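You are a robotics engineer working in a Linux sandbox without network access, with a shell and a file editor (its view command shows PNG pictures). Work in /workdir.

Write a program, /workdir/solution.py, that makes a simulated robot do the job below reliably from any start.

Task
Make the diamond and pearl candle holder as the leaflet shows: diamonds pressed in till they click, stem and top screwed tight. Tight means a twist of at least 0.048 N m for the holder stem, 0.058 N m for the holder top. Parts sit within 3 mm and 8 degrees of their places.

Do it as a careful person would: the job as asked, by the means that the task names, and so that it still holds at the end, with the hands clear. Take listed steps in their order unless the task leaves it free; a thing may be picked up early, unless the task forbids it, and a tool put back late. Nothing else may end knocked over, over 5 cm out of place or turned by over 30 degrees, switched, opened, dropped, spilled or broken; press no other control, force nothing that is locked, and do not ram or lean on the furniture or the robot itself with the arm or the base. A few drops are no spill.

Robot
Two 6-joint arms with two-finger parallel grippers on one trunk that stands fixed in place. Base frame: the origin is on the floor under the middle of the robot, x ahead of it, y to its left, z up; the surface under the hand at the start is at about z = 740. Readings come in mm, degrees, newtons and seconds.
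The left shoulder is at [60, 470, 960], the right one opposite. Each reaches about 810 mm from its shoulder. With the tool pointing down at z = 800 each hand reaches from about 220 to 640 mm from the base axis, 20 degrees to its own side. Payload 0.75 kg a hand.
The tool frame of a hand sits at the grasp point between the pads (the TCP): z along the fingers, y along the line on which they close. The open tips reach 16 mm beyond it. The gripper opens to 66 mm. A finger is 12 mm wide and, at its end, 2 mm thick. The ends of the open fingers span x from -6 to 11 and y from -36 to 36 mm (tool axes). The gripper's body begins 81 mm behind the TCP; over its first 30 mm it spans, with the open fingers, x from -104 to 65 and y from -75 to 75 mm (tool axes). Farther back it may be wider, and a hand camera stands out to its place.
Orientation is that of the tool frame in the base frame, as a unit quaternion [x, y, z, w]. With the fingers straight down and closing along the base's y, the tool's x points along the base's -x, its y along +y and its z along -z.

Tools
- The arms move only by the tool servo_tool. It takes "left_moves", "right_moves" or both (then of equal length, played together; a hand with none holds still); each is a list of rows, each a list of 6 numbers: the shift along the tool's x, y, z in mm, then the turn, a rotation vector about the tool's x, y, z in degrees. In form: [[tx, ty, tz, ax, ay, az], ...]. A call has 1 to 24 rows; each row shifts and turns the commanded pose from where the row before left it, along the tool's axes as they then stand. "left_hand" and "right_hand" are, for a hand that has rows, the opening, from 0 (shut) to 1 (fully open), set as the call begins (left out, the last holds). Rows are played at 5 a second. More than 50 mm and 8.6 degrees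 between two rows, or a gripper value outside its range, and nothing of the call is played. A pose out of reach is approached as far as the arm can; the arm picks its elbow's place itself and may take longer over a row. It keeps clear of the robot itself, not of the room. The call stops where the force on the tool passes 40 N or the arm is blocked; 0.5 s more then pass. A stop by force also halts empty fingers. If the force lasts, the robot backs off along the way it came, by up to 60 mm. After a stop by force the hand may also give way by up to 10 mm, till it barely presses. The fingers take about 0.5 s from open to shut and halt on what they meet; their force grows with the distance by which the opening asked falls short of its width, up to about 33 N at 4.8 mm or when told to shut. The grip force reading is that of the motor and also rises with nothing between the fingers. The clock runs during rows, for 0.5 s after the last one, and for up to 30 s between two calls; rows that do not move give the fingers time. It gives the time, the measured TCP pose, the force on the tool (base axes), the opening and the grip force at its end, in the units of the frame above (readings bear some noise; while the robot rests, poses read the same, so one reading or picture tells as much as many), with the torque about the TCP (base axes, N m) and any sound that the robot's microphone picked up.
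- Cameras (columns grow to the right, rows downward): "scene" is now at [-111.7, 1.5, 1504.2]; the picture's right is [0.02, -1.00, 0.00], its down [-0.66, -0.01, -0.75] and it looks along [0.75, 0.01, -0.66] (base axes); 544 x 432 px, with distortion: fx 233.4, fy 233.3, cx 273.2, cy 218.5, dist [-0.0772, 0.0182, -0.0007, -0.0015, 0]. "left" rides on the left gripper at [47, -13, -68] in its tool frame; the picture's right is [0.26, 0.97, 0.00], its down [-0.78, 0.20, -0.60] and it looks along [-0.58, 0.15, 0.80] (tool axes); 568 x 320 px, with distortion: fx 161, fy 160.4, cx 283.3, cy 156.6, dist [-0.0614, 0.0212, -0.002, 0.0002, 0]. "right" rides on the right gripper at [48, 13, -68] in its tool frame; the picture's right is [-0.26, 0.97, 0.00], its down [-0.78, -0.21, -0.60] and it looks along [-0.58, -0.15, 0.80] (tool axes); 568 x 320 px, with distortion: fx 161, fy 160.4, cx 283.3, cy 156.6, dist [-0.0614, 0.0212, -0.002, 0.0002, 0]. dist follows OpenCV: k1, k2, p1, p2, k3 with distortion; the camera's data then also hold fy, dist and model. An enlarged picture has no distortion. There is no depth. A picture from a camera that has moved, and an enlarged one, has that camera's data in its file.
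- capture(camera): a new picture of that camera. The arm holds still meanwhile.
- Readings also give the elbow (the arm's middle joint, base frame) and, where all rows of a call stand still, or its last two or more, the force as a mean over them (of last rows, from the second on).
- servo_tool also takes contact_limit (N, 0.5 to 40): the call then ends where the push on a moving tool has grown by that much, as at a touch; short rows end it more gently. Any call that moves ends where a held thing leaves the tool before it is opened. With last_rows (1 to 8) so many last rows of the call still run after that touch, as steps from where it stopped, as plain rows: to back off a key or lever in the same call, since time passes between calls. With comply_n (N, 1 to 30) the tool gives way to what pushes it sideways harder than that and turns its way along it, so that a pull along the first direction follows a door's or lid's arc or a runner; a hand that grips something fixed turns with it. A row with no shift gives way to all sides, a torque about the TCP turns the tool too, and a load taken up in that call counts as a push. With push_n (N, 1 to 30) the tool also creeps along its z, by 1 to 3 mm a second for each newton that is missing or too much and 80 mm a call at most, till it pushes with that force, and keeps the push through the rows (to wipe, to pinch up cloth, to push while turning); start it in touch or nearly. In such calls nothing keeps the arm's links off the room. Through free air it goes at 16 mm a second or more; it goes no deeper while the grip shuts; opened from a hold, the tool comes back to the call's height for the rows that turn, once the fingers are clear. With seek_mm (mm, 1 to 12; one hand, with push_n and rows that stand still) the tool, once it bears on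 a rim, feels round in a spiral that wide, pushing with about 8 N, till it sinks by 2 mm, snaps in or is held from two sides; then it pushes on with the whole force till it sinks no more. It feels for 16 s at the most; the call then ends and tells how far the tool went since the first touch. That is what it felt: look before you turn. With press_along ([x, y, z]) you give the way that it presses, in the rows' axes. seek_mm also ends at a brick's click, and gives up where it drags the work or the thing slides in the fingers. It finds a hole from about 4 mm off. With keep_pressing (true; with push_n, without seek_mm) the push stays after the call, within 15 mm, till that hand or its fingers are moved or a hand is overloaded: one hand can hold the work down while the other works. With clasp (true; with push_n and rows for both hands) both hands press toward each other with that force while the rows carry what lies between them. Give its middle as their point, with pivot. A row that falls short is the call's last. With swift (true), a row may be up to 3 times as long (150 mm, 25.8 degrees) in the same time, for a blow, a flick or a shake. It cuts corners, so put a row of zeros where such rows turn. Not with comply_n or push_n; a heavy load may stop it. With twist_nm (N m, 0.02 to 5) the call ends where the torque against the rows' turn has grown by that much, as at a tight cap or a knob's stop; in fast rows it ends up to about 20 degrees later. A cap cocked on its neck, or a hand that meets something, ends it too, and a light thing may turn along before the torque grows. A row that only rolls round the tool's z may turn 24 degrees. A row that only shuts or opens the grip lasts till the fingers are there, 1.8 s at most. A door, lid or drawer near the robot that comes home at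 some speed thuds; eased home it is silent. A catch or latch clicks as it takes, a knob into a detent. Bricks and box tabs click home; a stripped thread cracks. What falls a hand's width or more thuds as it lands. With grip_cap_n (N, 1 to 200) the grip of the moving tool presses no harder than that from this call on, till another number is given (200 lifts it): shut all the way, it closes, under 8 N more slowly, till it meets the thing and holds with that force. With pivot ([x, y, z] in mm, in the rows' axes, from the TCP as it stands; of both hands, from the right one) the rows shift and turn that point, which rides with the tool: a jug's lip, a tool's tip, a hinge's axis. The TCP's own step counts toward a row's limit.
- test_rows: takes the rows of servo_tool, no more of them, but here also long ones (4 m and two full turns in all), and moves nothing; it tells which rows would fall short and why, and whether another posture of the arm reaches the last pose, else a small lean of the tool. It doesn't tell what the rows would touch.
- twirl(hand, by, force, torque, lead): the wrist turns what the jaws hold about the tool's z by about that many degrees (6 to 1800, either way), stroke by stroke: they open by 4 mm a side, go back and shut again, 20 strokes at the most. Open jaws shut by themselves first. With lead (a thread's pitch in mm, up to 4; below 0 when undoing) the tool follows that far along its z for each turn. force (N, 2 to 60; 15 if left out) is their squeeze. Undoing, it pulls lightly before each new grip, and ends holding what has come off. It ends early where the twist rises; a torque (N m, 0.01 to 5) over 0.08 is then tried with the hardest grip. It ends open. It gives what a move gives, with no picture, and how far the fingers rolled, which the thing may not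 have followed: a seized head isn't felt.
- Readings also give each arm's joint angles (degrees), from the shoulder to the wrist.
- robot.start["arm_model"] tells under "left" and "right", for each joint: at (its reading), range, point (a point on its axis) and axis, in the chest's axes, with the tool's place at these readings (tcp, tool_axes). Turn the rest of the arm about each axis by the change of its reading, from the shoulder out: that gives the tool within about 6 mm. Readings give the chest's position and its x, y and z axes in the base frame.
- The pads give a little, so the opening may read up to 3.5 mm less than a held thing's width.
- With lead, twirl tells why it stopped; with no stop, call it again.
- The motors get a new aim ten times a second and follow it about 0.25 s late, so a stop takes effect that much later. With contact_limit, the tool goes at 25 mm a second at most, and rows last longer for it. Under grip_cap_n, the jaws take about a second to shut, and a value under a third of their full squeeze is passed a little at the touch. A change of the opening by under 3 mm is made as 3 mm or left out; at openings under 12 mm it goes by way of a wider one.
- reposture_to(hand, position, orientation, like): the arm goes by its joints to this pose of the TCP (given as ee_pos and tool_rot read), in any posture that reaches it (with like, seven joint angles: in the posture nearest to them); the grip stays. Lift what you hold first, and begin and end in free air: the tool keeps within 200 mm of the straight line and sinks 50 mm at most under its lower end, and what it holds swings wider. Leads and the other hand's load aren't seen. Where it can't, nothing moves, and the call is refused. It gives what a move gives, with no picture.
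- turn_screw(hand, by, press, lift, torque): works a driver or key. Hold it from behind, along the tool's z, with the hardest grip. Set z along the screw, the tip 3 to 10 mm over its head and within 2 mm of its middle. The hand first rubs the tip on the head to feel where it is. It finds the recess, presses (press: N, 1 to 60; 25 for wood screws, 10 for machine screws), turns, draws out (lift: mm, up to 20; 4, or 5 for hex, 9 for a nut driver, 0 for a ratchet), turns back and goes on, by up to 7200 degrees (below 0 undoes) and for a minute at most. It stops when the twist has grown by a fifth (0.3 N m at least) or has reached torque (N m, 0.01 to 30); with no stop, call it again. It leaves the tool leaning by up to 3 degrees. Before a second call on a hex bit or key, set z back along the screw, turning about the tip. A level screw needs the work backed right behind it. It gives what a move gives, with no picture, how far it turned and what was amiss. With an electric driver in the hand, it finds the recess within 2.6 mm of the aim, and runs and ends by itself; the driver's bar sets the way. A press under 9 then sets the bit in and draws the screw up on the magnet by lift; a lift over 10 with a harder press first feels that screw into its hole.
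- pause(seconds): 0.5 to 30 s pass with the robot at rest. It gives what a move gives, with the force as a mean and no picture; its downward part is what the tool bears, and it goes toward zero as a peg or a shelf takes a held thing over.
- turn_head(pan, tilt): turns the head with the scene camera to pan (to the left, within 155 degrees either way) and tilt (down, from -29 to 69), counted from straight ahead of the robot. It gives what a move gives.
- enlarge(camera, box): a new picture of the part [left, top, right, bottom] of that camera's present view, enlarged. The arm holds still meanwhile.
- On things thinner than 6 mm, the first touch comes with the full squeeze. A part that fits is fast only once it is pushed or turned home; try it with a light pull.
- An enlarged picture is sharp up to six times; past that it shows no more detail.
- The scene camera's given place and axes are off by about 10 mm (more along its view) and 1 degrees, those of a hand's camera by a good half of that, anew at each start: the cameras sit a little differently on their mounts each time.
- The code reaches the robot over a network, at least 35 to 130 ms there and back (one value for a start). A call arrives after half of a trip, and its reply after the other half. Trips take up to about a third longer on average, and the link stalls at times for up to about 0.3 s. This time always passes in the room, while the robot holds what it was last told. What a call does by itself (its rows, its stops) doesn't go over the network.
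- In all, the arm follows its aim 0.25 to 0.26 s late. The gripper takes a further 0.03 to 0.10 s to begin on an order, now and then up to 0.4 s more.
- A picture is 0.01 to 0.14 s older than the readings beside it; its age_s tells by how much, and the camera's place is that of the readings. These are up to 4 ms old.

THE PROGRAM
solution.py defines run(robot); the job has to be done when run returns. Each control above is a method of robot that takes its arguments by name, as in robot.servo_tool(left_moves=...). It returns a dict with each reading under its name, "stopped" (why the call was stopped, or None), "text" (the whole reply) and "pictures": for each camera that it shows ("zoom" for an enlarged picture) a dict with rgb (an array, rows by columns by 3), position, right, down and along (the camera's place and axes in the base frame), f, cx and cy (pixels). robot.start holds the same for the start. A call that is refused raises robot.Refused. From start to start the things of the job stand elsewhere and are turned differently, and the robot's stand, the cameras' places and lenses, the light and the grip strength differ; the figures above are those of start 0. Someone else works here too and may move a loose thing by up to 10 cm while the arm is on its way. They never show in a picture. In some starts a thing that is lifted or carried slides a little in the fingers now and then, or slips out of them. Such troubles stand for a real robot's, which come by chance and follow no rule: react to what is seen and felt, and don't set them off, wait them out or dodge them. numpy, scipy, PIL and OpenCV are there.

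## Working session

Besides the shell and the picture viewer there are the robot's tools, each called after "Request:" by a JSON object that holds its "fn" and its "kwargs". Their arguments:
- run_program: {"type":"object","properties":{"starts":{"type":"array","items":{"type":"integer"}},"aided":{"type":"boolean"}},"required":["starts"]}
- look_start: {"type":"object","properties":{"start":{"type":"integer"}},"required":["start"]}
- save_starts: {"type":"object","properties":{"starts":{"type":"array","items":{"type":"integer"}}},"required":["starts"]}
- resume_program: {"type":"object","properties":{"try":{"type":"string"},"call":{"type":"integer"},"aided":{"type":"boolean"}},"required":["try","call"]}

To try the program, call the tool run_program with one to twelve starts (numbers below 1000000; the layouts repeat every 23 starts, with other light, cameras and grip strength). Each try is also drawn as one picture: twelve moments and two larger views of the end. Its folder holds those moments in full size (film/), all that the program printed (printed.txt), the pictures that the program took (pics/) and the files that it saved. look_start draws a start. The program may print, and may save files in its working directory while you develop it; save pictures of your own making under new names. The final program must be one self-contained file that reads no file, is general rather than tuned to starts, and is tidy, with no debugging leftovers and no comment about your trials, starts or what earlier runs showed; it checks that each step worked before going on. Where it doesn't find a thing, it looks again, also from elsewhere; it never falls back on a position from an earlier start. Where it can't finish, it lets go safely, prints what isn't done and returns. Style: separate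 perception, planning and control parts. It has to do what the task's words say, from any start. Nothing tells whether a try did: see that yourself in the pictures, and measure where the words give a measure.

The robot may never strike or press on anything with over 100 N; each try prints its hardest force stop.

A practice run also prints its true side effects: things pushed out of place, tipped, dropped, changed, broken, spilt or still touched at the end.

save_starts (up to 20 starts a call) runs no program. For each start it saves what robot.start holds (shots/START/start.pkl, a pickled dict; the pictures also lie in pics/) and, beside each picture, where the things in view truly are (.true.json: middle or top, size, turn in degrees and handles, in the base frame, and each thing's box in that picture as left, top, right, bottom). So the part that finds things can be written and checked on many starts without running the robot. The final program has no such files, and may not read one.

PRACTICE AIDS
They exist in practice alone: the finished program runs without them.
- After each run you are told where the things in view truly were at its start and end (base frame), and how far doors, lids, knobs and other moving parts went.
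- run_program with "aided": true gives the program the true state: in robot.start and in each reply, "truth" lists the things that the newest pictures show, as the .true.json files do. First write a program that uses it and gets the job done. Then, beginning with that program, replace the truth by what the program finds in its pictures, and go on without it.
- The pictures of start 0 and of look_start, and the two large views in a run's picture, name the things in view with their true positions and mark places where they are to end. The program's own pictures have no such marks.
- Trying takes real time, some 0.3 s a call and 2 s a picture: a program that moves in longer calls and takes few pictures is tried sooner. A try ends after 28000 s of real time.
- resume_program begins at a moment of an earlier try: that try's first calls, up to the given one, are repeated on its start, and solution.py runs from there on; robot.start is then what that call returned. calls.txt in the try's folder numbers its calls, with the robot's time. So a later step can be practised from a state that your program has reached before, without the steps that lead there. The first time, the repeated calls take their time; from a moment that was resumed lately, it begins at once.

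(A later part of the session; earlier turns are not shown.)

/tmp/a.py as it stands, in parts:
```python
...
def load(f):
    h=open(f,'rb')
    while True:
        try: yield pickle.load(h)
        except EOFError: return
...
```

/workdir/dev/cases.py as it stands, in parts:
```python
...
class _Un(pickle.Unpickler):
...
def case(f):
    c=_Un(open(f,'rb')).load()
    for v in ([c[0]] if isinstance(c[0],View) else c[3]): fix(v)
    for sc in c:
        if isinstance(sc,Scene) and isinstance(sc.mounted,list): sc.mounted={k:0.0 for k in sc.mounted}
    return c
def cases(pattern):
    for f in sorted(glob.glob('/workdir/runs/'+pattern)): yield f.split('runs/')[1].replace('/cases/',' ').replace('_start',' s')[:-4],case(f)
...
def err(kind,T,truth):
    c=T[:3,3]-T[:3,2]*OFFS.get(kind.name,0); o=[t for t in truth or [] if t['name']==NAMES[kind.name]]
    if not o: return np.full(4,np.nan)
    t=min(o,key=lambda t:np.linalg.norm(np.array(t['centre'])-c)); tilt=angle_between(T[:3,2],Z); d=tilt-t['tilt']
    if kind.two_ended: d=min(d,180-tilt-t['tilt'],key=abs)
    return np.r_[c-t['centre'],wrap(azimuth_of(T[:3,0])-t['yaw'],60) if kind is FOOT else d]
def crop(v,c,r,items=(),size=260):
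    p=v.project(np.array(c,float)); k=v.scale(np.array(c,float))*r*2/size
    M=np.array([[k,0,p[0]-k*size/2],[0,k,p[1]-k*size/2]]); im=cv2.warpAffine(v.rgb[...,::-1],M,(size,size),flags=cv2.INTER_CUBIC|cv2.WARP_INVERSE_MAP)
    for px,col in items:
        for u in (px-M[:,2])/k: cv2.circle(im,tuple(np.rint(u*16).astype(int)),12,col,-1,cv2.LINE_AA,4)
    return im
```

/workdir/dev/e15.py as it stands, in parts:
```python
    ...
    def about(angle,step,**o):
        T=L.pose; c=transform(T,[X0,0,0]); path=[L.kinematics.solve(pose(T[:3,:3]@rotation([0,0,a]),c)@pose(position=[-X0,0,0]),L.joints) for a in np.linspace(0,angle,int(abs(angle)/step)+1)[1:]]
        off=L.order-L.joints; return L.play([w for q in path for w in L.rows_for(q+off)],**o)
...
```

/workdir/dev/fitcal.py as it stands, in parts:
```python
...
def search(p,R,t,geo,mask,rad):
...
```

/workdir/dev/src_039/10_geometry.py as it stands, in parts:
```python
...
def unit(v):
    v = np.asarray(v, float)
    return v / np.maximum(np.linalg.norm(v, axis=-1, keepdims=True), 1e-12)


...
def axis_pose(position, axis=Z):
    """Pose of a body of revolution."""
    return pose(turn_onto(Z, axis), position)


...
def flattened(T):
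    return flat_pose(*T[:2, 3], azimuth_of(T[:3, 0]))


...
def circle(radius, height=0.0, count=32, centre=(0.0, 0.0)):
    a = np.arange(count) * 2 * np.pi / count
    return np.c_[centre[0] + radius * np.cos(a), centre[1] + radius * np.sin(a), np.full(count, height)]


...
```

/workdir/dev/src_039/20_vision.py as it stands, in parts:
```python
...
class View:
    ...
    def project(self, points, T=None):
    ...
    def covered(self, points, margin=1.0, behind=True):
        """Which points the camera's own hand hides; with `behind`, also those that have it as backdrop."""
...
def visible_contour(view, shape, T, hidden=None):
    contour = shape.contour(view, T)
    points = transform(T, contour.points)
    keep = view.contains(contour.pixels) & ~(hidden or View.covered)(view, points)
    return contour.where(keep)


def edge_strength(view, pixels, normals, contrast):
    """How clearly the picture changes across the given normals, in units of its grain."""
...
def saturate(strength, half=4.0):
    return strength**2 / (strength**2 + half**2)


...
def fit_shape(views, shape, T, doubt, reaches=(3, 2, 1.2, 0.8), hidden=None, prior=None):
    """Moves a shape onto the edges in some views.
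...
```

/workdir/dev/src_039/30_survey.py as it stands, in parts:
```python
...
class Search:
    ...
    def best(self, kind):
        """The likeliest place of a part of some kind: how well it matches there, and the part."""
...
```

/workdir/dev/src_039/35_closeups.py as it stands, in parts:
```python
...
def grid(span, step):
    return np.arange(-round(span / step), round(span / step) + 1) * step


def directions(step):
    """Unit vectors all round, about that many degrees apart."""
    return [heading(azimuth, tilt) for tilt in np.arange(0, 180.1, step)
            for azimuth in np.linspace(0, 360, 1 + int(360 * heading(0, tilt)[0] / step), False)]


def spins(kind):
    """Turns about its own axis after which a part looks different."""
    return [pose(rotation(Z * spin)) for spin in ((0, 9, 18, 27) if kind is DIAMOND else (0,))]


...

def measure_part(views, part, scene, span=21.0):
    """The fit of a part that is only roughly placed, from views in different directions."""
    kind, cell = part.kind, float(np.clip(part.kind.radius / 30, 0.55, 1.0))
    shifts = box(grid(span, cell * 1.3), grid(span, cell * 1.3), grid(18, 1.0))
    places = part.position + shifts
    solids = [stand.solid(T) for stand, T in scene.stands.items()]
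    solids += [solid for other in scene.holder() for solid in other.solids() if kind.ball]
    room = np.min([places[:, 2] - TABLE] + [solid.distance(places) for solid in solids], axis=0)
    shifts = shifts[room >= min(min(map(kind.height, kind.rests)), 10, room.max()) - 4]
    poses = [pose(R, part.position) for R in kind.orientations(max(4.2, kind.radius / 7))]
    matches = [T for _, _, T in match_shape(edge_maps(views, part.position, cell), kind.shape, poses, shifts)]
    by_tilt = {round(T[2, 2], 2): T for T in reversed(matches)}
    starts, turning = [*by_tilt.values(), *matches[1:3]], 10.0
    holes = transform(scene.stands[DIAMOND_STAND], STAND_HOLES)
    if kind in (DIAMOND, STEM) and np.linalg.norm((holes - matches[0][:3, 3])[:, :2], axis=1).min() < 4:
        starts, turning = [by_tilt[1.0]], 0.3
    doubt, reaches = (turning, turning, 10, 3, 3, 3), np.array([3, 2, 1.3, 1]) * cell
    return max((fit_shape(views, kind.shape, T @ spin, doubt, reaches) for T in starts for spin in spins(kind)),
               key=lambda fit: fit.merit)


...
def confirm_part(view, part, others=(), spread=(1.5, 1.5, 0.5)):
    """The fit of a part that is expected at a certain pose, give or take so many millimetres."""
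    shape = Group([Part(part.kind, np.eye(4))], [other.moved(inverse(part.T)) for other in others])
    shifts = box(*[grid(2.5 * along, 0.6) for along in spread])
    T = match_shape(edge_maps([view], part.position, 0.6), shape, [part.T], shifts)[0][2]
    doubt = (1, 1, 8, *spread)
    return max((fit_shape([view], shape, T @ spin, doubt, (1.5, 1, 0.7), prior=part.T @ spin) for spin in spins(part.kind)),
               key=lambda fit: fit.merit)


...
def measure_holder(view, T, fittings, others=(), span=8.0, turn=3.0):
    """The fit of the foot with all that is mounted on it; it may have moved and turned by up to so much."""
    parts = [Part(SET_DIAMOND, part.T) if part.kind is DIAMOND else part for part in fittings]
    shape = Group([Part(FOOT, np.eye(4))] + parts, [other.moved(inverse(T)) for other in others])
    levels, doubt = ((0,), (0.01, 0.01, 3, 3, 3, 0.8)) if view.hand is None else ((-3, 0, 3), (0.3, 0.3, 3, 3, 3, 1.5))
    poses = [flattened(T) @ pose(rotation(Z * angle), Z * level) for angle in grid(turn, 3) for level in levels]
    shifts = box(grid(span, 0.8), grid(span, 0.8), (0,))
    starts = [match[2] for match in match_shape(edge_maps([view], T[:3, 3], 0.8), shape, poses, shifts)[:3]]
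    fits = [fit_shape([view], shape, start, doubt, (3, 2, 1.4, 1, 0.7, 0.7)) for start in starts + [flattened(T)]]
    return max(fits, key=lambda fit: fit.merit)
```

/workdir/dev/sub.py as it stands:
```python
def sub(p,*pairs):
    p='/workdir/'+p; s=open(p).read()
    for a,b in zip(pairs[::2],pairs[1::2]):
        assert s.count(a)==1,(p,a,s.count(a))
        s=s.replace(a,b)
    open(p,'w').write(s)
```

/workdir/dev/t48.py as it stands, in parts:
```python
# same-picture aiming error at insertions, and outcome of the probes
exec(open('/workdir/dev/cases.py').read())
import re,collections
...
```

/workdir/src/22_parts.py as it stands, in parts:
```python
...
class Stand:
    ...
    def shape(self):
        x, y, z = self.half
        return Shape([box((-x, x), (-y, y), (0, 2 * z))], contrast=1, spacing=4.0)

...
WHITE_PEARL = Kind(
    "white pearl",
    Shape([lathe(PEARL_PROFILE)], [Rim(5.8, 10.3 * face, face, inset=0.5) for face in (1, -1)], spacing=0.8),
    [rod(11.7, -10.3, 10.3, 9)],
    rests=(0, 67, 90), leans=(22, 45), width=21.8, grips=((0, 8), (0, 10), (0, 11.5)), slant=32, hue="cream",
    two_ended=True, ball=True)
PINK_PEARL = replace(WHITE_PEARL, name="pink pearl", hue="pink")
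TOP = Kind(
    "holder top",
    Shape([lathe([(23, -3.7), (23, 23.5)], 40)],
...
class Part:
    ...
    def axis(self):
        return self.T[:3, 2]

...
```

```bash
cd /workdir; cat > dev/t49.py <<'EOF'
exec(open('/workdir/dev/cases.py').read())
ims=[]
for pat in sys.argv[1:]:
  run,n=pat.split(':')
  for tag,(name,fit,part,views,scene,truth,held) in cases('%s/cases/%04d_*'%(run,int(n))):
    for v in views:
        T=v.hand@fit.T if 'held' in name else fit.T
        a=crop(v,T[:3,3],19,(),250); b=crop(v,T[:3,3],19,[(visible_contour(v,part.kind.shape,T).pixels,(0,255,0))],250)
        cv2.putText(a,tag[4:]+' %.2f'%fit.support,(2,12),0,0.4,(0,255,255)); ims.append(np.vstack([a,b]))
while len(ims)%6: ims.append(ims[0]*0)
cv2.imwrite('/tmp/a.png',np.vstack([np.hstack(ims[i:i+6]) for i in range(0,len(ims),6)]))
EOF
python3 dev/t49.py 040_start30:605 040_start28:603 040_start28:613 040_start28:664 040_start23:728 040_start23:736 040_start23:794 040_start30:652 040_start30:599; sed -n 1,400p src/20_vision.py | grep -n "^def \|^class "
```

```text
6:class View:
92:def sample(image, pixels):
99:def blobs(mask, least):
110:def disc(radius):
115:def grown(mask, radius):
119:def opened(mask, radius):
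123:def closed(mask, radius):
127:def hull(view, points):
131:def silhouette(view, points):
136:class Rim:
147:class Shape:
201:def depth_in_convex(polygon, points):
208:class Contour:
222:def visible_contour(view, shape, T, hidden=None):
229:def edge_strength(view, pixels, normals, contrast):
238:def saturate(strength, half=4.0):
242:def nearest_edges(view, contour, reach, quiet):
265:def nudged(T, step):
270:def difference(T, origin):
276:class Fit:
291:def fit_shape(views, shape, T, doubt, reaches=(3, 2, 1.2, 0.8), hidden=None, prior=None):
314:def edge_equations(view, shape, T, reach, hidden):
330:def locate(view, shape, T, doubt, finest, hidden=None):
340:class EdgeMap:
385:def match_shape(edge_maps, shape, poses, shifts):
```

View /tmp/a.png

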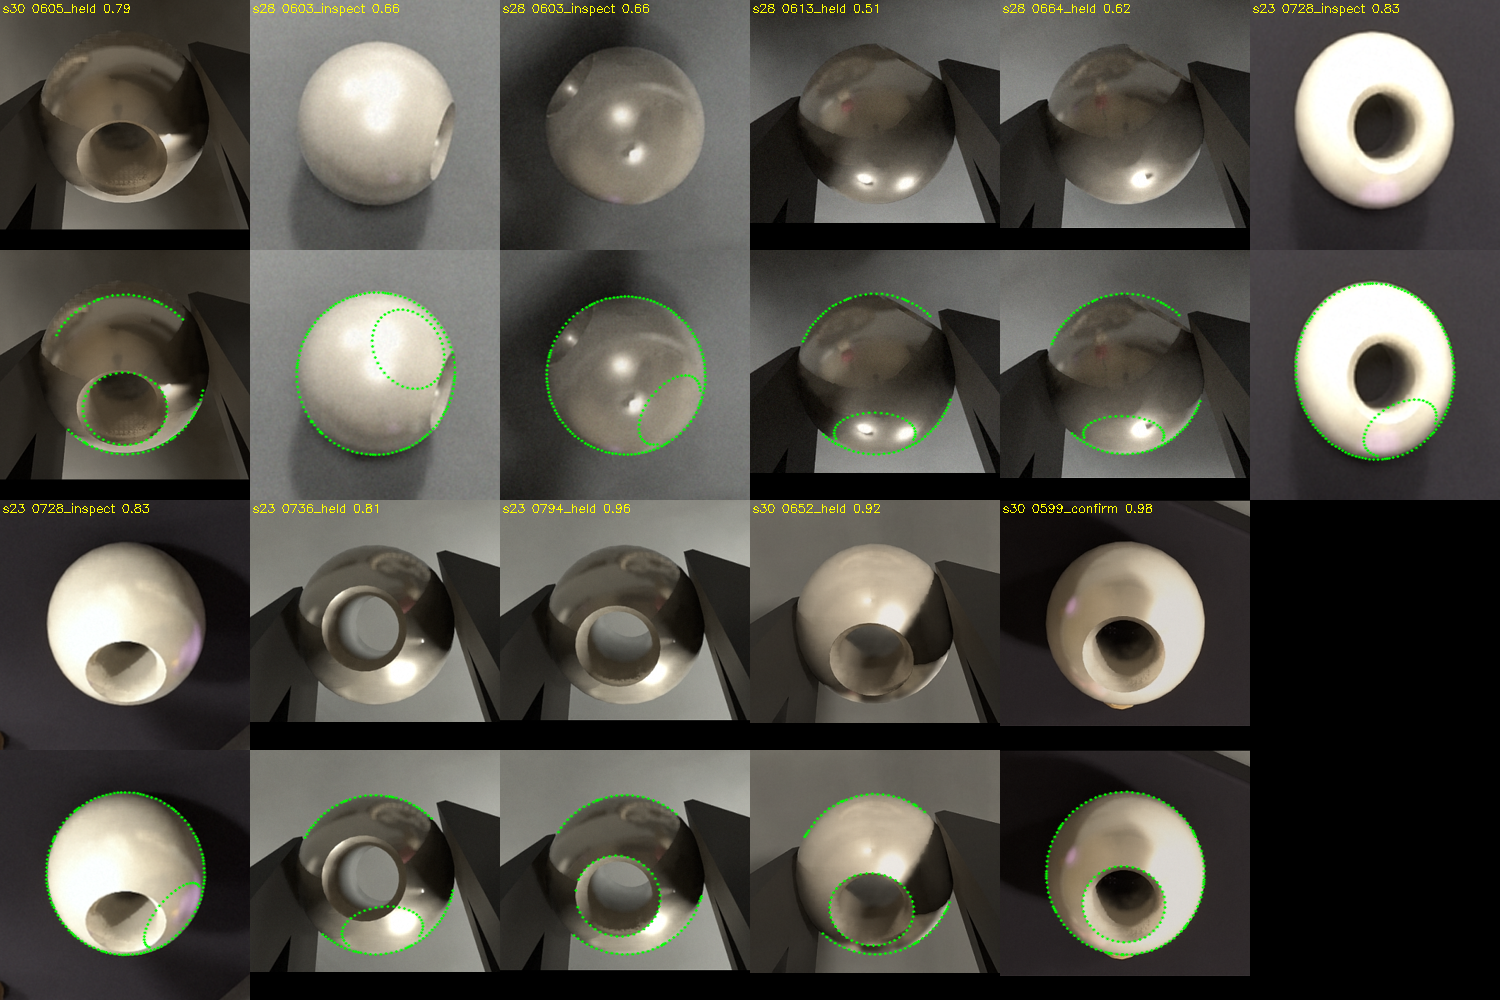

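```bash
cd /workdir; sed -n 134,400p src/20_vision.py
```

```text
@dataclass
class Rim:
    """A circular edge about a body's z axis, seen from above (`face` 1), below (-1) or both (0)."""

    radius: float
    height: float
    face: int = 0
    centre: tuple = (0.0, 0.0)
    inset: float = 0.0  # if given, it counts only where it runs that far inside the outline


@dataclass
class Shape:
    """What a thing looks like: the outline of some convex solids and some rims inside it."""

    solids: list
    rims: list = field(default_factory=list)
    contrast: int = 0  # 1 where the outside is known to be the brighter side, -1 the darker
    spacing: float = 1.2
    quiet: float = 0.0  # how far around its outline no other edges are expected

    def contour(self, view, T):
        """The edges that a view shows of it in the pose T."""
        eye = transform(inverse(T), view.eye)
        ahead = unit(-eye)
        plane = turn_onto(Z, ahead)[:, :2]

        def flatten(points):
            d = points - eye
            return 1000 * (d @ plane) / np.maximum(d @ ahead, 1.0)[:, None]

        hulls = []
        for corners in self.solids:
            flat = flatten(corners)
            order = cv2.convexHull(flat.astype(np.float32), returnPoints=False)[:, 0]
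            hulls.append((corners[order], flat[order]))
        depths = [np.linalg.norm(corners.mean(0) - eye) for corners in self.solids]
        points, tangents = [], []
        for i, (corners, _) in enumerate(hulls):
            sides = np.roll(corners, -1, 0) - corners
            ends = np.cumsum(np.linalg.norm(sides, axis=1))
            at = np.arange(self.spacing / 2, ends[-1], self.spacing)
            k = np.searchsorted(ends, at)
            P = corners[k] + sides[k] - unit(sides[k]) * (ends[k] - at)[:, None]
            keep = np.ones(len(P), bool)
            for j, (_, flat) in enumerate(hulls):
                if depths[j] < depths[i]:
                    keep &= depth_in_convex(flat, flatten(P)) <= 0
            points.append(P[keep])
            tangents.append(unit(sides[k])[keep])
        count = sum(map(len, points))
        for rim in self.rims:
            above = 1 if eye[2] > rim.height else -1
            if rim.face * above >= 0:
                P = circle(rim.radius, rim.height, int(2 * np.pi * rim.radius / self.spacing), rim.centre)
                if rim.inset:
                    P = P[depth_in_convex(hulls[0][1], flatten(P)) * depths[0] > 1000 * rim.inset]
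                points.append(P)
                tangents.append(-above * unit(np.cross(Z, P - [*rim.centre, rim.height])))
        points, tangents = np.vstack(points), np.vstack(tangents)
        pixels = view.project(transform(T, points))
        along = unit(view.project(transform(T, points + 0.1 * tangents)) - pixels)
        outer = np.arange(len(points)) < count
        return Contour(points, pixels, np.c_[along[:, 1], -along[:, 0]], self.contrast * outer, outer)


def depth_in_convex(polygon, points):
    sides = unit(np.roll(polygon, -1, 0) - polygon)
    d = points[:, None] - polygon
    return (sides[:, 0] * d[..., 1] - sides[:, 1] * d[..., 0]).min(1)


@dataclass
class Contour:
    points: np.ndarray  # in the body's frame
    pixels: np.ndarray
    normals: np.ndarray  # outward, in the picture
    contrast: np.ndarray
    outer: np.ndarray  # which points belong to the outline

    def __len__(self):
        return len(self.points)

    def where(self, keep):
        return Contour(*(values[keep] for values in vars(self).values()))


def visible_contour(view, shape, T, hidden=None):
    contour = shape.contour(view, T)
    points = transform(T, contour.points)
    keep = view.contains(contour.pixels) & ~(hidden or View.covered)(view, points)
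    return contour.where(keep)


def edge_strength(view, pixels, normals, contrast):
    """How clearly the picture changes across the given normals, in units of its grain."""
    g = sample(view.gradient, pixels)
    across = g[..., 0] * normals[..., 0] + g[..., 1] * normals[..., 1]
    along = g[..., 0] * normals[..., 1] - g[..., 1] * normals[..., 0]
    across = np.where(contrast == 0, np.abs(across), across * contrast)
    return np.maximum(across - 1.2 * np.abs(along), 0) / view.grain


def saturate(strength, half=4.0):
    return strength**2 / (strength**2 + half**2)


def nearest_edges(view, contour, reach, quiet):
    """For each contour point the distance in pixels to the likeliest edge, and a weight for it.

    An edge counts as part of the outline only as far as no other follows within `quiet` pixels outside it.
    """
    step = max(0.5, reach / 24)
    offsets = np.arange(-reach - step, reach + 1.5 * step + quiet, step)
    pixels = contour.pixels[:, None] + offsets[:, None] * contour.normals[:, None]
    s = edge_strength(view, pixels, contour.normals[:, None], contour.contrast[:, None])
    s *= view.contains(pixels, 2)
    low, mid, high = s[:, :-2], s[:, 1:-1], s[:, 2:]
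    peaks, offsets = mid * ((mid >= low) & (mid > high)), offsets[1:-1]
    beyond = np.zeros_like(peaks)
    for ahead in range(int(max(3.0, quiet / 4) / step), int(quiet / step)):
        beyond[:, :-ahead] = np.maximum(beyond[:, :-ahead], peaks[:, ahead:])
    outermost = 1 - 0.8 * saturate(np.maximum(beyond - 2, 0)) * contour.outer[:, None]
    merit = np.log1p(peaks / 2) * outermost * np.exp(-0.7 * (offsets / reach) ** 2) * (offsets <= reach + step / 2)
    k, i = merit.argmax(1), np.arange(len(s))
    a, b, c = low[i, k], mid[i, k], high[i, k]
    distance = offsets[k] + step * np.clip(0.5 * (a - c) / np.minimum(a - 2 * b + c, -1e-6), -1, 1)
    return distance, saturate(b) * outermost[i, k] * (merit[i, k] > 0)


def nudged(T, step):
    """A pose turned about its origin (degrees, base axes) and shifted."""
    return pose(rotation(step[:3]) @ T[:3, :3], T[:3, 3] + step[3:])


def difference(T, origin):
    """The step that `nudged` needs to take `origin` to `T`."""
    return np.r_[rotation_vector(T[:3, :3] @ origin[:3, :3].T), T[:3, 3] - origin[:3, 3]]


@dataclass
class Fit:
    T: np.ndarray
    support: float  # share of the visible contour that lies on an edge
    information: np.ndarray
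    count: int

    @property
    def merit(self):
        """Grows with each edge point that is explained and falls with each that is missing."""
        return (self.support - 0.3) * self.count


LOOSE = (5, 5, 5, 20, 20, 20)


def fit_shape(views, shape, T, doubt, reaches=(3, 2, 1.2, 0.8), hidden=None, prior=None):
    """Moves a shape onto the edges in some views.

    `doubt` tells how far it may stray from `prior` (or `T`): a covariance, or the spreads of three angles
    and three distances, in base axes. `reaches` are the search distances, in mm, of the successive rounds.
    """
    prior = T if prior is None else prior
    doubt = np.asarray(doubt, float)
    stiffness = np.linalg.inv(doubt if doubt.ndim == 2 else np.diag(doubt**2))
    for reach in reaches:
        found = [edge_equations(view, shape, T, reach, hidden) for view in views]
        if not any(found):
            return Fit(T, 0.0, np.zeros((6, 6)), 0)
        J, gap, clarity, tolerance, precision = map(np.concatenate, zip(*filter(None, found)))
        offset, step = difference(T, prior), np.zeros(6)
        for widen in (3, 2, 1.4, 1, 1):
            w = clarity * precision / (1 + ((gap - J @ step) / (widen * tolerance)) ** 2) ** 2
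            information = (J.T * w) @ J
            step = np.linalg.solve(information + stiffness, (J.T * w) @ gap - stiffness @ offset)
        T = nudged(T, step)
    return Fit(T, float(np.mean(clarity * (np.abs(gap - J @ step) < 1.5 * tolerance))), information, len(gap))


def edge_equations(view, shape, T, reach, hidden):
    """For each contour point: how it moves with the pose, how far its edge lies, and what that is worth."""
    contour = visible_contour(view, shape, T, hidden)
    if len(contour) < 6:
        return None
    points = transform(T, contour.points)
    scale = view.scale(points.mean(0))
    gap, clarity = nearest_edges(view, contour, max(reach * scale, 2.0), shape.quiet * scale)
    slope = np.stack([((view.project(points + 0.05 * e) - contour.pixels) * contour.normals).sum(1) / 0.05
                      for e in (X, Y, Z)], 1)
    J = np.c_[np.radians(np.cross(points - T[:3, 3], slope)), slope]
    tolerance = max(reach * scale / 3, 0.6)
    precision = 1 / max(0.25 * scale, 0.5, tolerance) ** 2
    return J, gap, clarity, np.full(len(gap), tolerance), np.full(len(gap), precision)


def locate(view, shape, T, doubt, finest, hidden=None):
    """Like `fit_shape` for a pose that is only roughly known: tries several starts and keeps the best."""
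    values, vectors = np.linalg.eigh(doubt[3:, 3:])
    spread, shares = math.sqrt(values.sum()), np.vstack([np.zeros(3), 1.8 * np.eye(3), -1.8 * np.eye(3), box(*[(-1.1, 1.1)] * 3)])
    starts = shares @ (doubt[:, 3:] @ vectors / np.sqrt(values)).T
    reaches = [finest * k for k in (16, 10, 6, 3.5) if finest * k < 4 * spread] + [2 * finest, 1.3 * finest, finest]
    fits = [fit_shape([view], shape, nudged(T, step), 9 * doubt, reaches, hidden, T) for step in starts]
    return max(fits, key=lambda fit: fit.support * min(fit.count, 60))


class EdgeMap:
    """A reduced picture that tells, for each of some directions, how near an edge of that direction runs."""

    DIRECTIONS = 12

    def __init__(self, view, shrink):
        self.view, self.shrink = view, shrink
        dx, dy = (np.clip(10 * view.gradient[..., k] / view.grain, -3e4, 3e4).astype(np.int16) for k in (0, 1))
        rows, columns = np.nonzero((cv2.Canny(dx, dy, 22, 35, L2gradient=True) > 0) & (view.sharpness > 1.5))
        gradient = view.gradient[rows, columns]
        maps = np.zeros((self.DIRECTIONS, int(view.height * shrink) + 2, int(view.width * shrink) + 2), np.float32)
        at = self.direction(gradient), *self.cells(np.c_[rows, columns]).T
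        np.maximum.at(maps, at, saturate(view.sharpness[rows, columns], 3.0))
        maps = np.maximum(maps, 0.8 * np.maximum(np.roll(maps, 1, 0), np.roll(maps, -1, 0)))
        for layer in maps:
            near = cv2.dilate(layer, np.ones((3, 3)))
            layer[:] = np.maximum.reduce([layer, 0.85 * near, 0.45 * cv2.dilate(near, disc(1))])
        self.maps = maps - 0.1 - cv2.blur(maps.mean(0), (7, 7))
        for end in finger_ends(view.gap) if view.hand is not None else ():
            self.erase(grown(silhouette(view, transform(view.hand, end)), 3))

    def direction(self, normals):
        return np.rint(np.arctan2(normals[:, 1], normals[:, 0]) / np.pi * self.DIRECTIONS).astype(int) % self.DIRECTIONS

    def cells(self, pixels):
        return np.rint(pixels * self.shrink).astype(int)

    def erase(self, mask):
        """Makes some pixels count neither for nor against a match."""
        rows, columns = self.cells(np.argwhere(mask)).T
        self.maps[:, rows, columns] = 0

    def scores(self, contour, moves):
        """The mean match of a contour after each of some moves, in pixels."""
        moves = self.cells(moves)
        low, size = moves.min(0), np.ptp(moves, axis=0) + 1
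        corners = self.cells(contour.pixels) + low
        total = np.zeros(size[::-1], np.float32)
        for (x, y), direction in zip(corners.tolist(), self.direction(contour.normals).tolist()):
            left, top = max(-x, 0), max(-y, 0)
            patch = self.maps[direction, y + top:max(y + size[1], 0), x + left:max(x + size[0], 0)]
            total[top:top + patch.shape[0], left:left + patch.shape[1]] += patch
        return total[moves[:, 1] - low[1], moves[:, 0] - low[0]] / max(len(contour), 1)


def match_shape(edge_maps, shape, poses, shifts):
    """For each pose the shift, out of many, that suits the edges best: (score, share, pose), best first."""
    found, moves = [], {}
    for T in poses:
        total, count = np.zeros(len(shifts), np.float32), 0
        for edges in edge_maps:
            view, key = edges.view, (edges, *T[:3, 3].round(-1))
            if key not in moves:
                moves[key] = view.project(T[:3, 3] + shifts) - view.project(T[:3, 3])
            contour = shape.contour(view, T)
            total += edges.scores(contour.where(slice(None, None, len(contour) // 120 + 1)), moves[key]) * len(contour)
            count += len(contour)
        found.append((float(total.max()), float(total.max()) / max(count, 1), shifted(T, shifts[total.argmax()])))
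    return sorted(found, key=lambda match: -match[0])
```

```bash
cd /workdir; python3 - <<'EOF'
import glob,re,numpy as np
V=lambda k,l: np.array(re.search(k+r' \[([^\]]*)\]',l).group(1).split(),float)
n=0
for f in sorted(glob.glob('runs/0[34][0679]_*/o.txt')):
    conf=None
    for l in open(f):
        m=re.search(r'=== STEP \d+ (.*?) t ',l)
        if m: step=m.group(1)
        if 'DROP' in l: conf=None
        if ']   confirm' in l and 'err' in l: conf=V('err',l)
        if ']   held' in l and 'err' in l and conf is not None:
            n+=1; mv=V('moved',l); e=V('err',l)-conf; deg=int(re.search(r'(\d+) deg',l).group(1))
            if np.linalg.norm(mv)>2.6: print(f[5:16],l[:6],step,re.search(r'sup [\d.]+',l).group(0),'moved',mv,deg,'errchange',e.round(1))
print(n)
EOF
```

```text
036_start6/ [341]  diamond sup 0.88 moved [-0.1  2.8 -0.1] 6 errchange [ 0.  -0.7 -0.9]
037_start13 [353]  diamond sup 0.83 moved [ 0.1 -2.7 -0.3] 3 errchange [ 0.6 -0.8 -0.7]
037_start13 [411]  holder stem sup 0.67 moved [-1.5  0.9  2.6] 2 errchange [ 2.8 -1.8 -3.5]
037_start14 [671]  white pearl sup 0.64 moved [-1.2 -0.6  2.3] 2 errchange [-4.2 -0.2 -2.6]
037_start15 [291]  diamond sup 0.57 moved [-3.4  0.5  4.9] 8 errchange [ 1.  -1.5 -2.1]
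037_start18 [266]  diamond sup 0.75 moved [-1.8 -2.3  2. ] 10 errchange [ 0.2 -1.1 -1.8]
039_start23 [850]  holder stem sup 0.81 moved [-0.4  0.1  3.3] 2 errchange [ 0.6  0.2 -3.7]
039_start23 [1177] holder top sup 0.52 moved [-0.2  0.1  4.9] 5 errchange [0.2 0.2 0.8]
039_start24 [455]  holder stem sup 0.64 moved [-2.5  0.9  3.3] 3 errchange [-1.2  2.7 -3.3]
039_start26 [368]  holder stem sup 0.72 moved [-1.1  0.7  2.7] 1 errchange [-1.  -1.3 -2.6]
039_start28 [485]  holder stem sup 0.69 moved [ 0.  -0.1  2.9] 3 errchange [-1.4 -0.6 -2.5]
039_start28 [836]  white pearl sup 0.60 moved [-2.2 -0.4  2.6] 4 errchange [-0.2  1.2 -3.6]
039_start7/ [525]  white pearl sup 0.85 moved [-5.6  0.3 -2.3] 1 errchange [1.3 2.5 1.7]
040_start23 [466]  holder stem sup 0.84 moved [-0.8  0.3  2.5] 0 errchange [ 0.2  1.1 -3.2]
040_start26 [411]  holder stem sup 0.68 moved [-0. -0.  3.] 1 errchange [-0.1  0.2 -3.1]
040_start27 [234]  diamond sup 0.65 moved [0.9 0.5 2.5] 1 errchange [1.5 1.  1.5]
040_start29 [398]  diamond sup 0.84 moved [ 0.8  2.9 -0.4] 4 errchange [ 0.4 -0.4 -0.4]
040_start30 [605]  white pearl sup 0.79 moved [-3.2 -0.8  4.8] 4 errchange [ 5.4  6.1 -2. ]
040_start31 [624]  white pearl sup 0.79 moved [-1.7 -0.5  2.5] 2 errchange [-2.8  0.3 -3.6]
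578
```

```bash
cd /workdir; python3 - <<'EOF'
exec(open('dev/sub.py').read())
sub('src/35_closeups.py',
'''def measure_part(views, part, scene, span=21.0):''',
'''def likely_axes(views, centre):
    """The few directions in which the hole of a pearl with that centre most likely runs."""
    axes, rim = np.array([axis for axis in directions(3.5) if axis[2] > -0.03]), WHITE_PEARL.shape.rims[0]
    first = unit(np.cross(axes, (1, 0.3, 0.1)))[:, None]
    second, ring = np.cross(axes[:, None], first), circle(1, 0, 30)[..., None]
    outward, onward = ring[:, 0] * first + ring[:, 1] * second, ring[:, 0] * second - ring[:, 1] * first
    scores = np.zeros(len(axes))
    for view, face in itertools.product(views, (1, -1)):
        points = centre + face * rim.height * axes[:, None] + rim.radius * outward
        pixels, sight = view.project(points), unit(view.eye - points)
        along = unit(view.project(points + 0.1 * onward) - pixels)
        normals, scale = np.dstack([along[..., 1], -along[..., 0]]), view.scale(centre)
        strength = np.max([edge_strength(view, pixels + normals * scale * off, normals, 0) for off in grid(0.4, 0.2)], 0)
        seen = ((sight * unit(points - centre)).sum(2) > 0.25) & (face * (sight * axes[:, None]).sum(2) > 0)
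        seen &= ~view.covered(points.reshape(-1, 3)).reshape(seen.shape)
        scores += ((saturate(strength) - 0.35) * seen).sum(1)
    chosen = []
    for _ in range(4):
        chosen.append(axes[scores.argmax()])
        scores[np.abs(axes @ chosen[-1]) > 0.98] = -math.inf
    return chosen


def with_hole(views, fit, refit):
    """The fit of a pearl after a search for its hole, which the outline tells little about."""
    centre = fit.T[:3, 3]
    return max([fit] + [refit(axis_pose(centre, axis)) for axis in likely_axes(views, centre)], key=lambda fit: fit.merit)


def measure_part(views, part, scene, span=21.0):''')
EOF
cat src/00_head.py; grep -n "def axis_pose" -A5 src/10_geometry.py; grep -n "def unit" -A5 src/10_geometry.py; grep -n "def project" -A14 src/20_vision.py;  grep -n "def covered" -A16 src/20_vision.py; sed -n 92,97p src/20_vision.py; grep -n "def settled" -A14 src/45_grasps.py; grep -n "def upright_in_hand" -A10 src/45_grasps.py; cat dev/lib.py | head -20
```

```text
"""Assembles the diamond and pearl candle holder."""

import math
from dataclasses import dataclass, field, replace
from functools import cached_property, lru_cache
from itertools import islice

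import cv2
import numpy as np
from scipy.spatial.transform import Rotation

TABLE = 740.0
CHEST = 960.0
SIDES = ("left", "right")


70:def axis_pose(position, axis=Z):
71-    """Pose of a body of revolution."""
72-    return pose(turn_onto(Z, axis), position)
73-
74-
75-def flat_pose(x, y, yaw):
9:def unit(v):
10-    v = np.asarray(v, float)
11-    return v / np.maximum(np.linalg.norm(v, axis=-1, keepdims=True), 1e-12)
12-
13-
14-def rotation(vector):
51:    def project(self, points, T=None):
52-        T = self.T if T is None else T
53-        v = (np.asarray(points, float) - T[:3, 3]) @ T[:3, :3]
54-        depth = np.maximum(v[..., 2], 1.0)
55-        x, y = np.clip(v[..., 0] / depth, -3, 3), np.clip(v[..., 1] / depth, -3, 3)
56-        k1, k2, p1, p2, _ = self.distortion
57-        r = x * x + y * y
58-        k = 1 + k1 * r + k2 * r * r
59-        u = x * k + 2 * p1 * x * y + p2 * (r + 2 * x * x)
60-        w = y * k + p1 * (r + 2 * y * y) + 2 * p2 * x * y
61-        return np.stack([u, w], -1) * self.focal + self.centre
62-
63-    def ray(self, pixel):
64-        """Direction in the base frame of a pixel of an enlarged picture."""
65-        flat = (np.asarray(pixel, float) - self.centre) / self.focal
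80:    def covered(self, points, margin=1.0, behind=True):
81-        """Which points the camera's own hand hides; with `behind`, also those that have it as backdrop."""
82-        if self.hand is None:
83-            return np.zeros(len(points), bool)
84-        eye, ends = transform(inverse(self.hand), self.eye), transform(inverse(self.hand), points)
85-        length = np.linalg.norm(ends - eye, axis=1)
86-        reach = np.full(len(ends), 125.0) if behind else np.minimum(length - 2 * margin - 1, 125.0)
87-        along = 25 + (reach[:, None] - 25) * np.linspace(0, 1, 40)
88-        samples = eye + unit(ends - eye)[:, None] * along[..., None]
89-        return finger_distance(samples, self.gap).min(1) < margin
90-
91-
92-def sample(image, pixels):
93-    """Image values at an array of fractional pixel positions."""
94-    flat = pixels.reshape(-1, pixels.shape[-2], 2).astype(np.float32)
95-    parts = [cv2.remap(image, flat[i:i + 30000], None, cv2.INTER_LINEAR) for i in range(0, len(flat), 30000)]
96-    return np.concatenate(parts).reshape(pixels.shape[:-1] + image.shape[2:])
def sample(image, pixels):
    """Image values at an array of fractional pixel positions."""
    flat = pixels.reshape(-1, pixels.shape[-2], 2).astype(np.float32)
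    parts = [cv2.remap(image, flat[i:i + 30000], None, cv2.INTER_LINEAR) for i in range(0, len(flat), 30000)]
    return np.concatenate(parts).reshape(pixels.shape[:-1] + image.shape[2:])

268:def settled(held):
269-    """How a part lies once the fingers have shut on it: between them, and square to them."""
270-    pads = np.array([PAD_MIDDLE, 0, 9])
271-    grip = held.position + held.axis * ((pads - held.position) @ held.axis) * (not held.kind.ball)
272-    turn = turn_onto(held.axis, unit(held.axis * [1, 0, 1])) if abs(held.axis[1]) < 0.25 else np.eye(3)
273-    return held.moved(pose(turn, grip * [1, 0, 1] - turn @ grip))
274-
275-
276-def remoteness(points, shoulder):
277-    """How far places on the table are from the farther of the two shoulders."""
278-    return np.hypot(points[..., 0] - shoulder[0], np.abs(points[..., 1]) + abs(shoulder[1]))
279-
280-
281-def workable(points, shoulder):
282-    return (remoteness(points, shoulder) < 578) & (points[..., 0] > 285)
178:def upright_in_hand(held):
179-    """The same part, with its axis turned toward the wrist if either end will do."""
180-    flip = held.kind.two_ended and held.axis[2] > 0
181-    return Part(held.kind, held.T @ pose(rotation(X * 180))) if flip else held
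182-
183-
184-@dataclass
185-class Grasp:
186-    tool: np.ndarray
187-    back: np.ndarray  # from there to where the approach begins
188-    held: Part  # in the tool's frame
# offline access to the sources
import glob,json,pickle,sys,os,time
exec(''.join(open(f).read() for f in sorted(glob.glob('/workdir/src/*.py'))),globals())
np.set_printoptions(precision=2,suppress=True,linewidth=200)
def trace(*a): pass
def picture(png):
    d=json.load(open(png[:-4]+'.json')); d['rgb']=cv2.imread(png)[...,::-1].copy(); return d
def old_views(run,h):
    L=pickle.load(open(f'/workdir/runs/{run}/log.pkl','rb')); out=[]; last={}
    fs=sorted(glob.glob(f'/workdir/runs/{run}/pics/*.png')); fs=[f for f in fs if '/000_' not in f]; i=0
    for n,kw,r,c in L:
        if 'left_ee_pos' in r: last=r
        if n in('capture','enlarge'):
            f=fs[i]; i+=1
            if kw['camera']==h: out.append(View(picture(f),h,np.array(last[h+'_ee_pos']),np.array(last[h+'_joint angles'])[Kinematics.JOINTS],last[h+'_finger_gap']))
    st=dict(L[0][2]); st['pictures']={k:picture(f'/workdir/runs/{run}/pics/000_{k}.png') for k in('left','right','scene')}
    return st,out
def draw(view,items,scale=1):
    im=cv2.resize(view.rgb[...,::-1],None,fx=scale,fy=scale,interpolation=cv2.INTER_CUBIC)
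    for px,c in items:
```

```bash
cd /workdir; python3 - <<'EOF'
exec(open('dev/sub.py').read())
sub('src/35_closeups.py',
'''itertools.product(views, (1, -1)):''','''product(views, (1, -1)):''',
'''        seen &= ~view.covered(points.reshape(-1, 3)).reshape(seen.shape)
''','',
'''    return max((fit_shape(views, kind.shape, T @ spin, doubt, reaches) for T in starts for spin in spins(kind)),
               key=lambda fit: fit.merit)
''','''    fit = best(fit_shape(views, kind.shape, T @ spin, doubt, reaches) for T in starts for spin in spins(kind))
    if kind in PEARLS:
        poses = [axis_pose(fit.T[:3, 3], axis) for axis in likely_axes(views, fit.T[:3, 3])]
        fit = best([fit] + [fit_shape(views, kind.shape, T, doubt, reaches[2:]) for T in poses])
    return fit
''',
'''def with_hole(views, fit, refit):
    """The fit of a pearl after a search for its hole, which the outline tells little about."""
    centre = fit.T[:3, 3]
    return max([fit] + [refit(axis_pose(centre, axis)) for axis in likely_axes(views, centre)], key=lambda fit: fit.merit)


''','',
'''    return max((fit_shape([view], shape, T @ spin, doubt, (1.5, 1, 0.7), prior=part.T @ spin) for spin in spins(part.kind)),
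               key=lambda fit: fit.merit)
''','''    return best(fit_shape([view], shape, T @ spin, doubt, (1.5, 1, 0.7), prior=part.T @ spin)
                for spin in spins(part.kind))
''',
'''    fits = [fit_shape([view], shape, start, doubt, (3, 2, 1.4, 1, 0.7, 0.7)) for start in starts + [flattened(T)]]
    return max(fits, key=lambda fit: fit.merit)
''','''    return best(fit_shape([view], shape, start, doubt, (3, 2, 1.4, 1, 0.7, 0.7)) for start in starts + [flattened(T)])
''')
sub('src/20_vision.py','''LOOSE = (5, 5''','''def best(fits):
    return max(fits, key=lambda fit: fit.merit)


LOOSE = (5, 5''')
sub('src/00_head.py','import islice','import islice, product')
sub('src/22_parts.py','''hue="pink")
''','''hue="pink")
PEARLS = (WHITE_PEARL, PINK_PEARL)
''')
EOF
grep -n "\bbest\b" src/*.py | grep -v '"""\|#' | cut -c1-140
cat > dev/t50.py <<'EOF'
exec(open('/workdir/dev/cases.py').read())
out=[]
for f in sorted(glob.glob('/workdir/runs/0[34][0679]_*/cases/*_inspect.pkl')):
    c=_Un(open(f,'rb')).load()
    if c[2].kind not in PEARLS: continue
    name,fit,part,views,scene,truth,held=case(f)
    e0=err(part.kind,fit.T,truth)
    if not np.linalg.norm(e0[:3])<10: continue
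    t=time.time(); poses=[axis_pose(fit.T[:3,3],a) for a in likely_axes(views,fit.T[:3,3])]
    g=best([fit]+[fit_shape(views,part.kind.shape,T,(10,10,10,3,3,3),np.array([1.3,1])*.55) for T in poses]); e1=err(part.kind,g.T,truth)
    out.append((e0[3],e1[3],fit.support,g.support))
    if abs(e0[3])>4 or abs(e1[3])>4: print(f[14:-12],'%.0f %.0f sup %.2f %.2f'%out[-1],'%.1fs'%(time.time()-t))
out=np.array(out); print(len(out),np.percentile(abs(out[:,:2]),[50,90,100],axis=0),np.percentile(out[:,3],[0,5,50]))
EOF
python3 dev/t50.py
```

```text
src/20_vision.py:288:def best(fits):
src/30_survey.py:116:    def best(self, kind):
src/30_survey.py:163:            share, part = self.best(kind)
src/35_closeups.py:100:    fit = best(fit_shape(views, kind.shape, T @ spin, doubt, reaches) for T in starts for spin in spins(kind))
src/35_closeups.py:103:        fit = best([fit] + [fit_shape(views, kind.shape, T, doubt, reaches[2:]) for T in poses])
src/35_closeups.py:126:    return best(fit_shape([view], shape, T @ spin, doubt, (1.5, 1, 0.7), prior=part.T @ spin)
src/35_closeups.py:164:    return best(fit_shape([view], shape, start, doubt, (3, 2, 1.4, 1, 0.7, 0.7)) for start in starts + [flattened(T)]
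src/40_routes.py:14:    best = math.inf, None
src/40_routes.py:16:        if cost + slack >= best[0]:
src/40_routes.py:18:        best = min(best, (cost + extra(option), option), key=lambda pair: pair[0])
src/40_routes.py:19:    return best
src/60_rig.py:76:        found = search.best(FOOT)[1]
036_start11/cases/0479 86 2 sup 0.37 0.40 0.1s
036_start11/cases/0483 52 6 sup 0.48 0.51 0.1s
036_start11/cases/0487 50 1 sup 0.38 0.39 0.1s
036_start11/cases/0512 52 1 sup 0.50 0.55 0.1s
036_start11/cases/0541 45 1 sup 0.48 0.61 0.1s
039_start28/cases/0779 47 47 sup 0.64 0.64 0.1s
040_start23/cases/0728 44 44 sup 0.83 0.83 0.1s
040_start28/cases/0603 43 43 sup 0.66 0.66 0.1s
112 [[ 0.68  0.68]
 [ 2.9   2.63]
 [85.91 47.11]] [0.39 0.53 0.84]
```

```bash
cd /workdir; cat > dev/t51.py <<'EOF'
exec(open('/workdir/dev/cases.py').read())
ims=[]
for pat in ('039_start28/cases/0779*','040_start23/cases/0728*','040_start28/cases/0603*'):
  for tag,(name,fit,part,views,scene,truth,held) in cases(pat):
    print(tag,'%.2f %d %.0f'%(fit.support,fit.count,fit.merit))
    gs=[]
    for a in likely_axes(views,fit.T[:3,3]):
        g=fit_shape(views,part.kind.shape,axis_pose(fit.T[:3,3],a),(10,10,10,3,3,3),np.array([1.3,1])*.55); gs.append(g)
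        print('   ',a,'%.2f %d %.0f'%(g.support,g.count,g.merit),err(part.kind,g.T,truth))
    for v in views: ims.append(np.vstack([crop(v,fit.T[:3,3],15,[(visible_contour(v,part.kind.shape,g.T).pixels,(0,255,0))],250) for g in gs[:2]]))
cv2.imwrite('/tmp/a.png',np.hstack(ims))
EOF
python3 dev/t51.py
```

```text
039 s28 0779_inspect 0.64 319 109
    [0.92 0.   0.4 ] 0.69 274 108 [ 1.6   5.12 -0.86 -2.1 ]
    [0.84 0.41 0.34] 0.68 242 92 [ 1.69  5.19 -0.79 -2.78]
    [ 0.41 -0.53  0.74] 0.55 273 67 [ 1.73  5.2  -0.73 24.04]
    [0.7  0.71 0.1 ] 0.60 228 69 [  1.72   5.21  -0.82 -18.77]
040 s23 0728_inspect 0.83 308 163
    [-0.06  0.03  1.  ] 0.79 313 155 [ 1.52 -1.39  1.02  0.84]
    [ 0.14 -0.11  0.98] 0.69 324 128 [ 1.46 -1.4   0.95  9.77]
    [-0.15 -0.19  0.97] 0.68 302 114 [ 1.44 -1.44  0.88 11.71]
    [ 0.33 -0.93  0.17] 0.69 236 92 [ 1.44 -1.42  0.91 82.44]
040 s28 0603_inspect 0.66 325 116
    [ 0.92 -0.06  0.4 ] 0.69 276 106 [ 1.45  5.14 -0.81 -2.52]
    [0.87 0.41 0.28] 0.72 245 102 [ 1.5   5.18 -0.75 -7.75]
    [ 0.31 -0.59  0.74] 0.63 277 91 [ 1.54  5.19 -0.78 24.46]
    [0.95 0.12 0.28] 0.70 267 107 [ 1.48  5.14 -0.79 -4.59]
```

View /tmp/a.png

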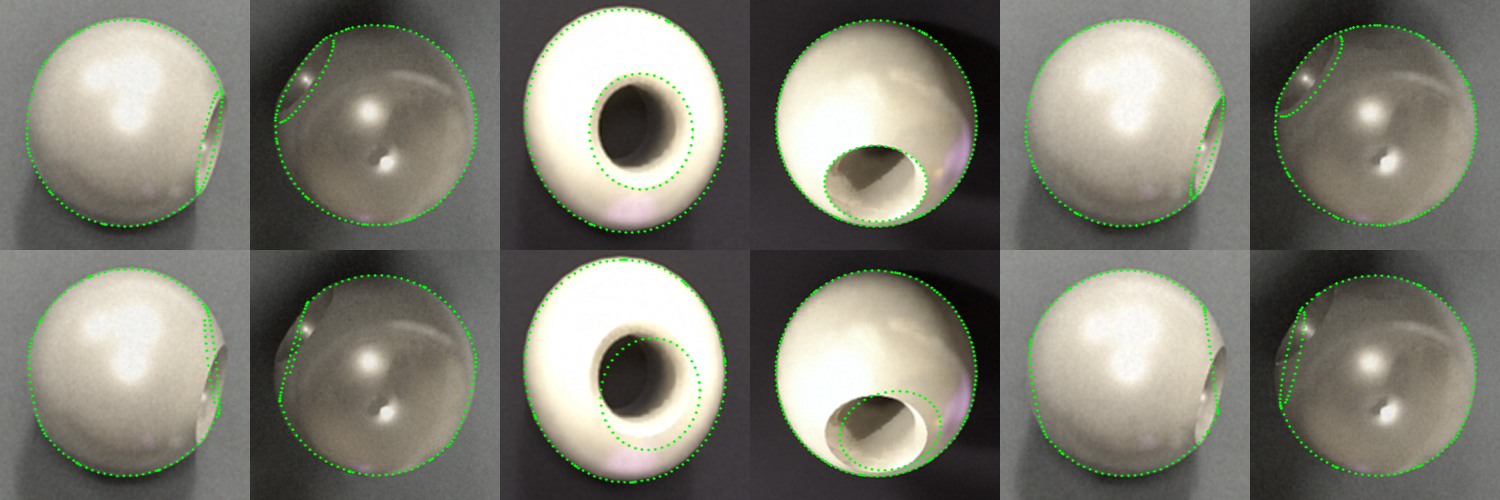

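```bash
cd /workdir; cat > dev/t52.py <<'EOF'
exec(open('/workdir/dev/cases.py').read())
def axis_scan(views, centre, peak, base, half=4.0):
    axes, rim = np.array([axis for axis in directions(3.0) if axis[2] > -0.03]), WHITE_PEARL.shape.rims[0]
    first = unit(np.cross(axes, (1, 0.3, 0.1)))[:, None]
    second, ring = np.cross(axes[:, None], first), circle(1, 0, 30)[..., None]
    outward, onward = ring[:, 0] * first + ring[:, 1] * second, ring[:, 0] * second - ring[:, 1] * first
    scores = np.zeros(len(axes))
    for view, face in product(views, (1, -1)):
        points = centre + face * rim.height * axes[:, None] + rim.radius * outward
        pixels, sight = view.project(points), unit(view.eye - points)
        along = unit(view.project(points + 0.1 * onward) - pixels)
        normals, scale = np.dstack([along[..., 1], -along[..., 0]]), view.scale(centre)
        s = np.array([edge_strength(view, pixels + normals * scale * off, normals, 0) for off in grid(0.4, 0.2)])
        strength=s.max(0)
        if peak: strength=np.maximum(strength-peak*np.minimum(*[edge_strength(view, pixels + normals * scale * off, normals, 0) for off in (-0.9,0.9)]),0)
        seen = ((sight * unit(points - centre)).sum(2) > 0.25) & (face * (sight * axes[:, None]).sum(2) > 0)
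        scores += ((saturate(strength,half) - base) * seen).sum(1)
    return axes[scores.argmax()],scores.max()
C=[]
for f in sorted(glob.glob('/workdir/runs/0[34][0679]_*/cases/*_inspect.pkl')+glob.glob('/workdir/runs/0[34][0679]_*/cases/*_held.pkl')):
    c=_Un(open(f,'rb')).load()
    if c[2].kind not in PEARLS: continue
    name,fit,part,views,scene,truth,held=case(f)
    T=views[0].hand@fit.T if 'held' in name else fit.T
    e0=err(part.kind,T,truth)
    if not np.linalg.norm(e0[:3])<10: continue
    row=[e0[3]]; sc=[]
    for peak,base in((0,.35),(1,.25),(1.5,.2),(1.5,.3)):
        a,s=axis_scan(views,T[:3,3],peak,base); row.append(err(part.kind,axis_pose(T[:3,3],a),truth)[3]); sc.append(s)
    C.append(('held' in name,*row,sc[2]))
    if np.abs(row).max()>7: print(f[14:-4],np.round(row),np.round(sc,1),'sup %.2f'%fit.support)
C=np.array(C)
for h in(0,1): m=C[:,0]==h; print(h,m.sum(),(abs(C[m,1:-1])>7).sum(0),np.median(abs(C[m,1:-1]),0),np.percentile(C[m,-1],[0,5,25,50]))
EOF
python3 dev/t52.py
```

```text
036_start11/cases/0479_inspect [86.  9. 12. 12. 12.] [26.9 31.2 34.  28. ] sup 0.37
036_start11/cases/0483_inspect [52.  3.  3.  3.  3.] [32.4 38.  40.8 35. ] sup 0.48
036_start11/cases/0487_inspect [50.  3.  3.  3.  3.] [26.7 31.8 34.4 28.4] sup 0.38
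036_start11/cases/0512_inspect [52.  3.  3.  3.  3.] [26.8 31.6 33.8 27.8] sup 0.50
036_start11/cases/0541_inspect [45.  3.  0.  0.  0.] [31.3 35.2 37.8 31.8] sup 0.48
036_start4/cases/0709_held [  1.  -3.  -6. -57.  -6.] [4.6 5.3 6.2 4.6] sup 0.85
037_start18/cases/0507_held [-3. 66. 66. 66. 66.] [ 9.3 10.4 10.9  7.9] sup 0.75
039_start28/cases/0779_inspect [47.  1.  1.  1.  1.] [ 9.2 11.7 12.9 10.4] sup 0.64
039_start28/cases/0787_held [50. 52. 49. 49.  1.] [4.4 4.9 5.5 4.1] sup 0.56
039_start28/cases/0836_held [50. 42. 42. 42. 27.] [2.2 3.3 4.  2.6] sup 0.60
040_start23/cases/0728_inspect [44.  3.  3.  0.  0.] [35.6 40.1 42.8 36.8] sup 0.83
040_start23/cases/0736_held [-38.   1.   1.   1.   1.] [17.9 20.8 22.3 19.3] sup 0.81
040_start28/cases/0603_inspect [43.  1.  1.  1.  1.] [ 7.6 10.  11.1  8.6] sup 0.66
040_start28/cases/0613_held [54.  3. 51. 51. 51.] [3.7 5.1 5.8 4.1] sup 0.51
040_start28/cases/0664_held [50. -1. -1. -1. -1.] [5.1 6.2 6.7 5.6] sup 0.62
0 112 [8 1 1 1 1] [0.68 1.   0.   0.   0.  ] [11.12 20.22 40.43 42.82]
1 105 [5 3 4 5 3] [0.57 2.   2.   2.   2.  ] [ 4.04 10.79 19.6  21.59]
```

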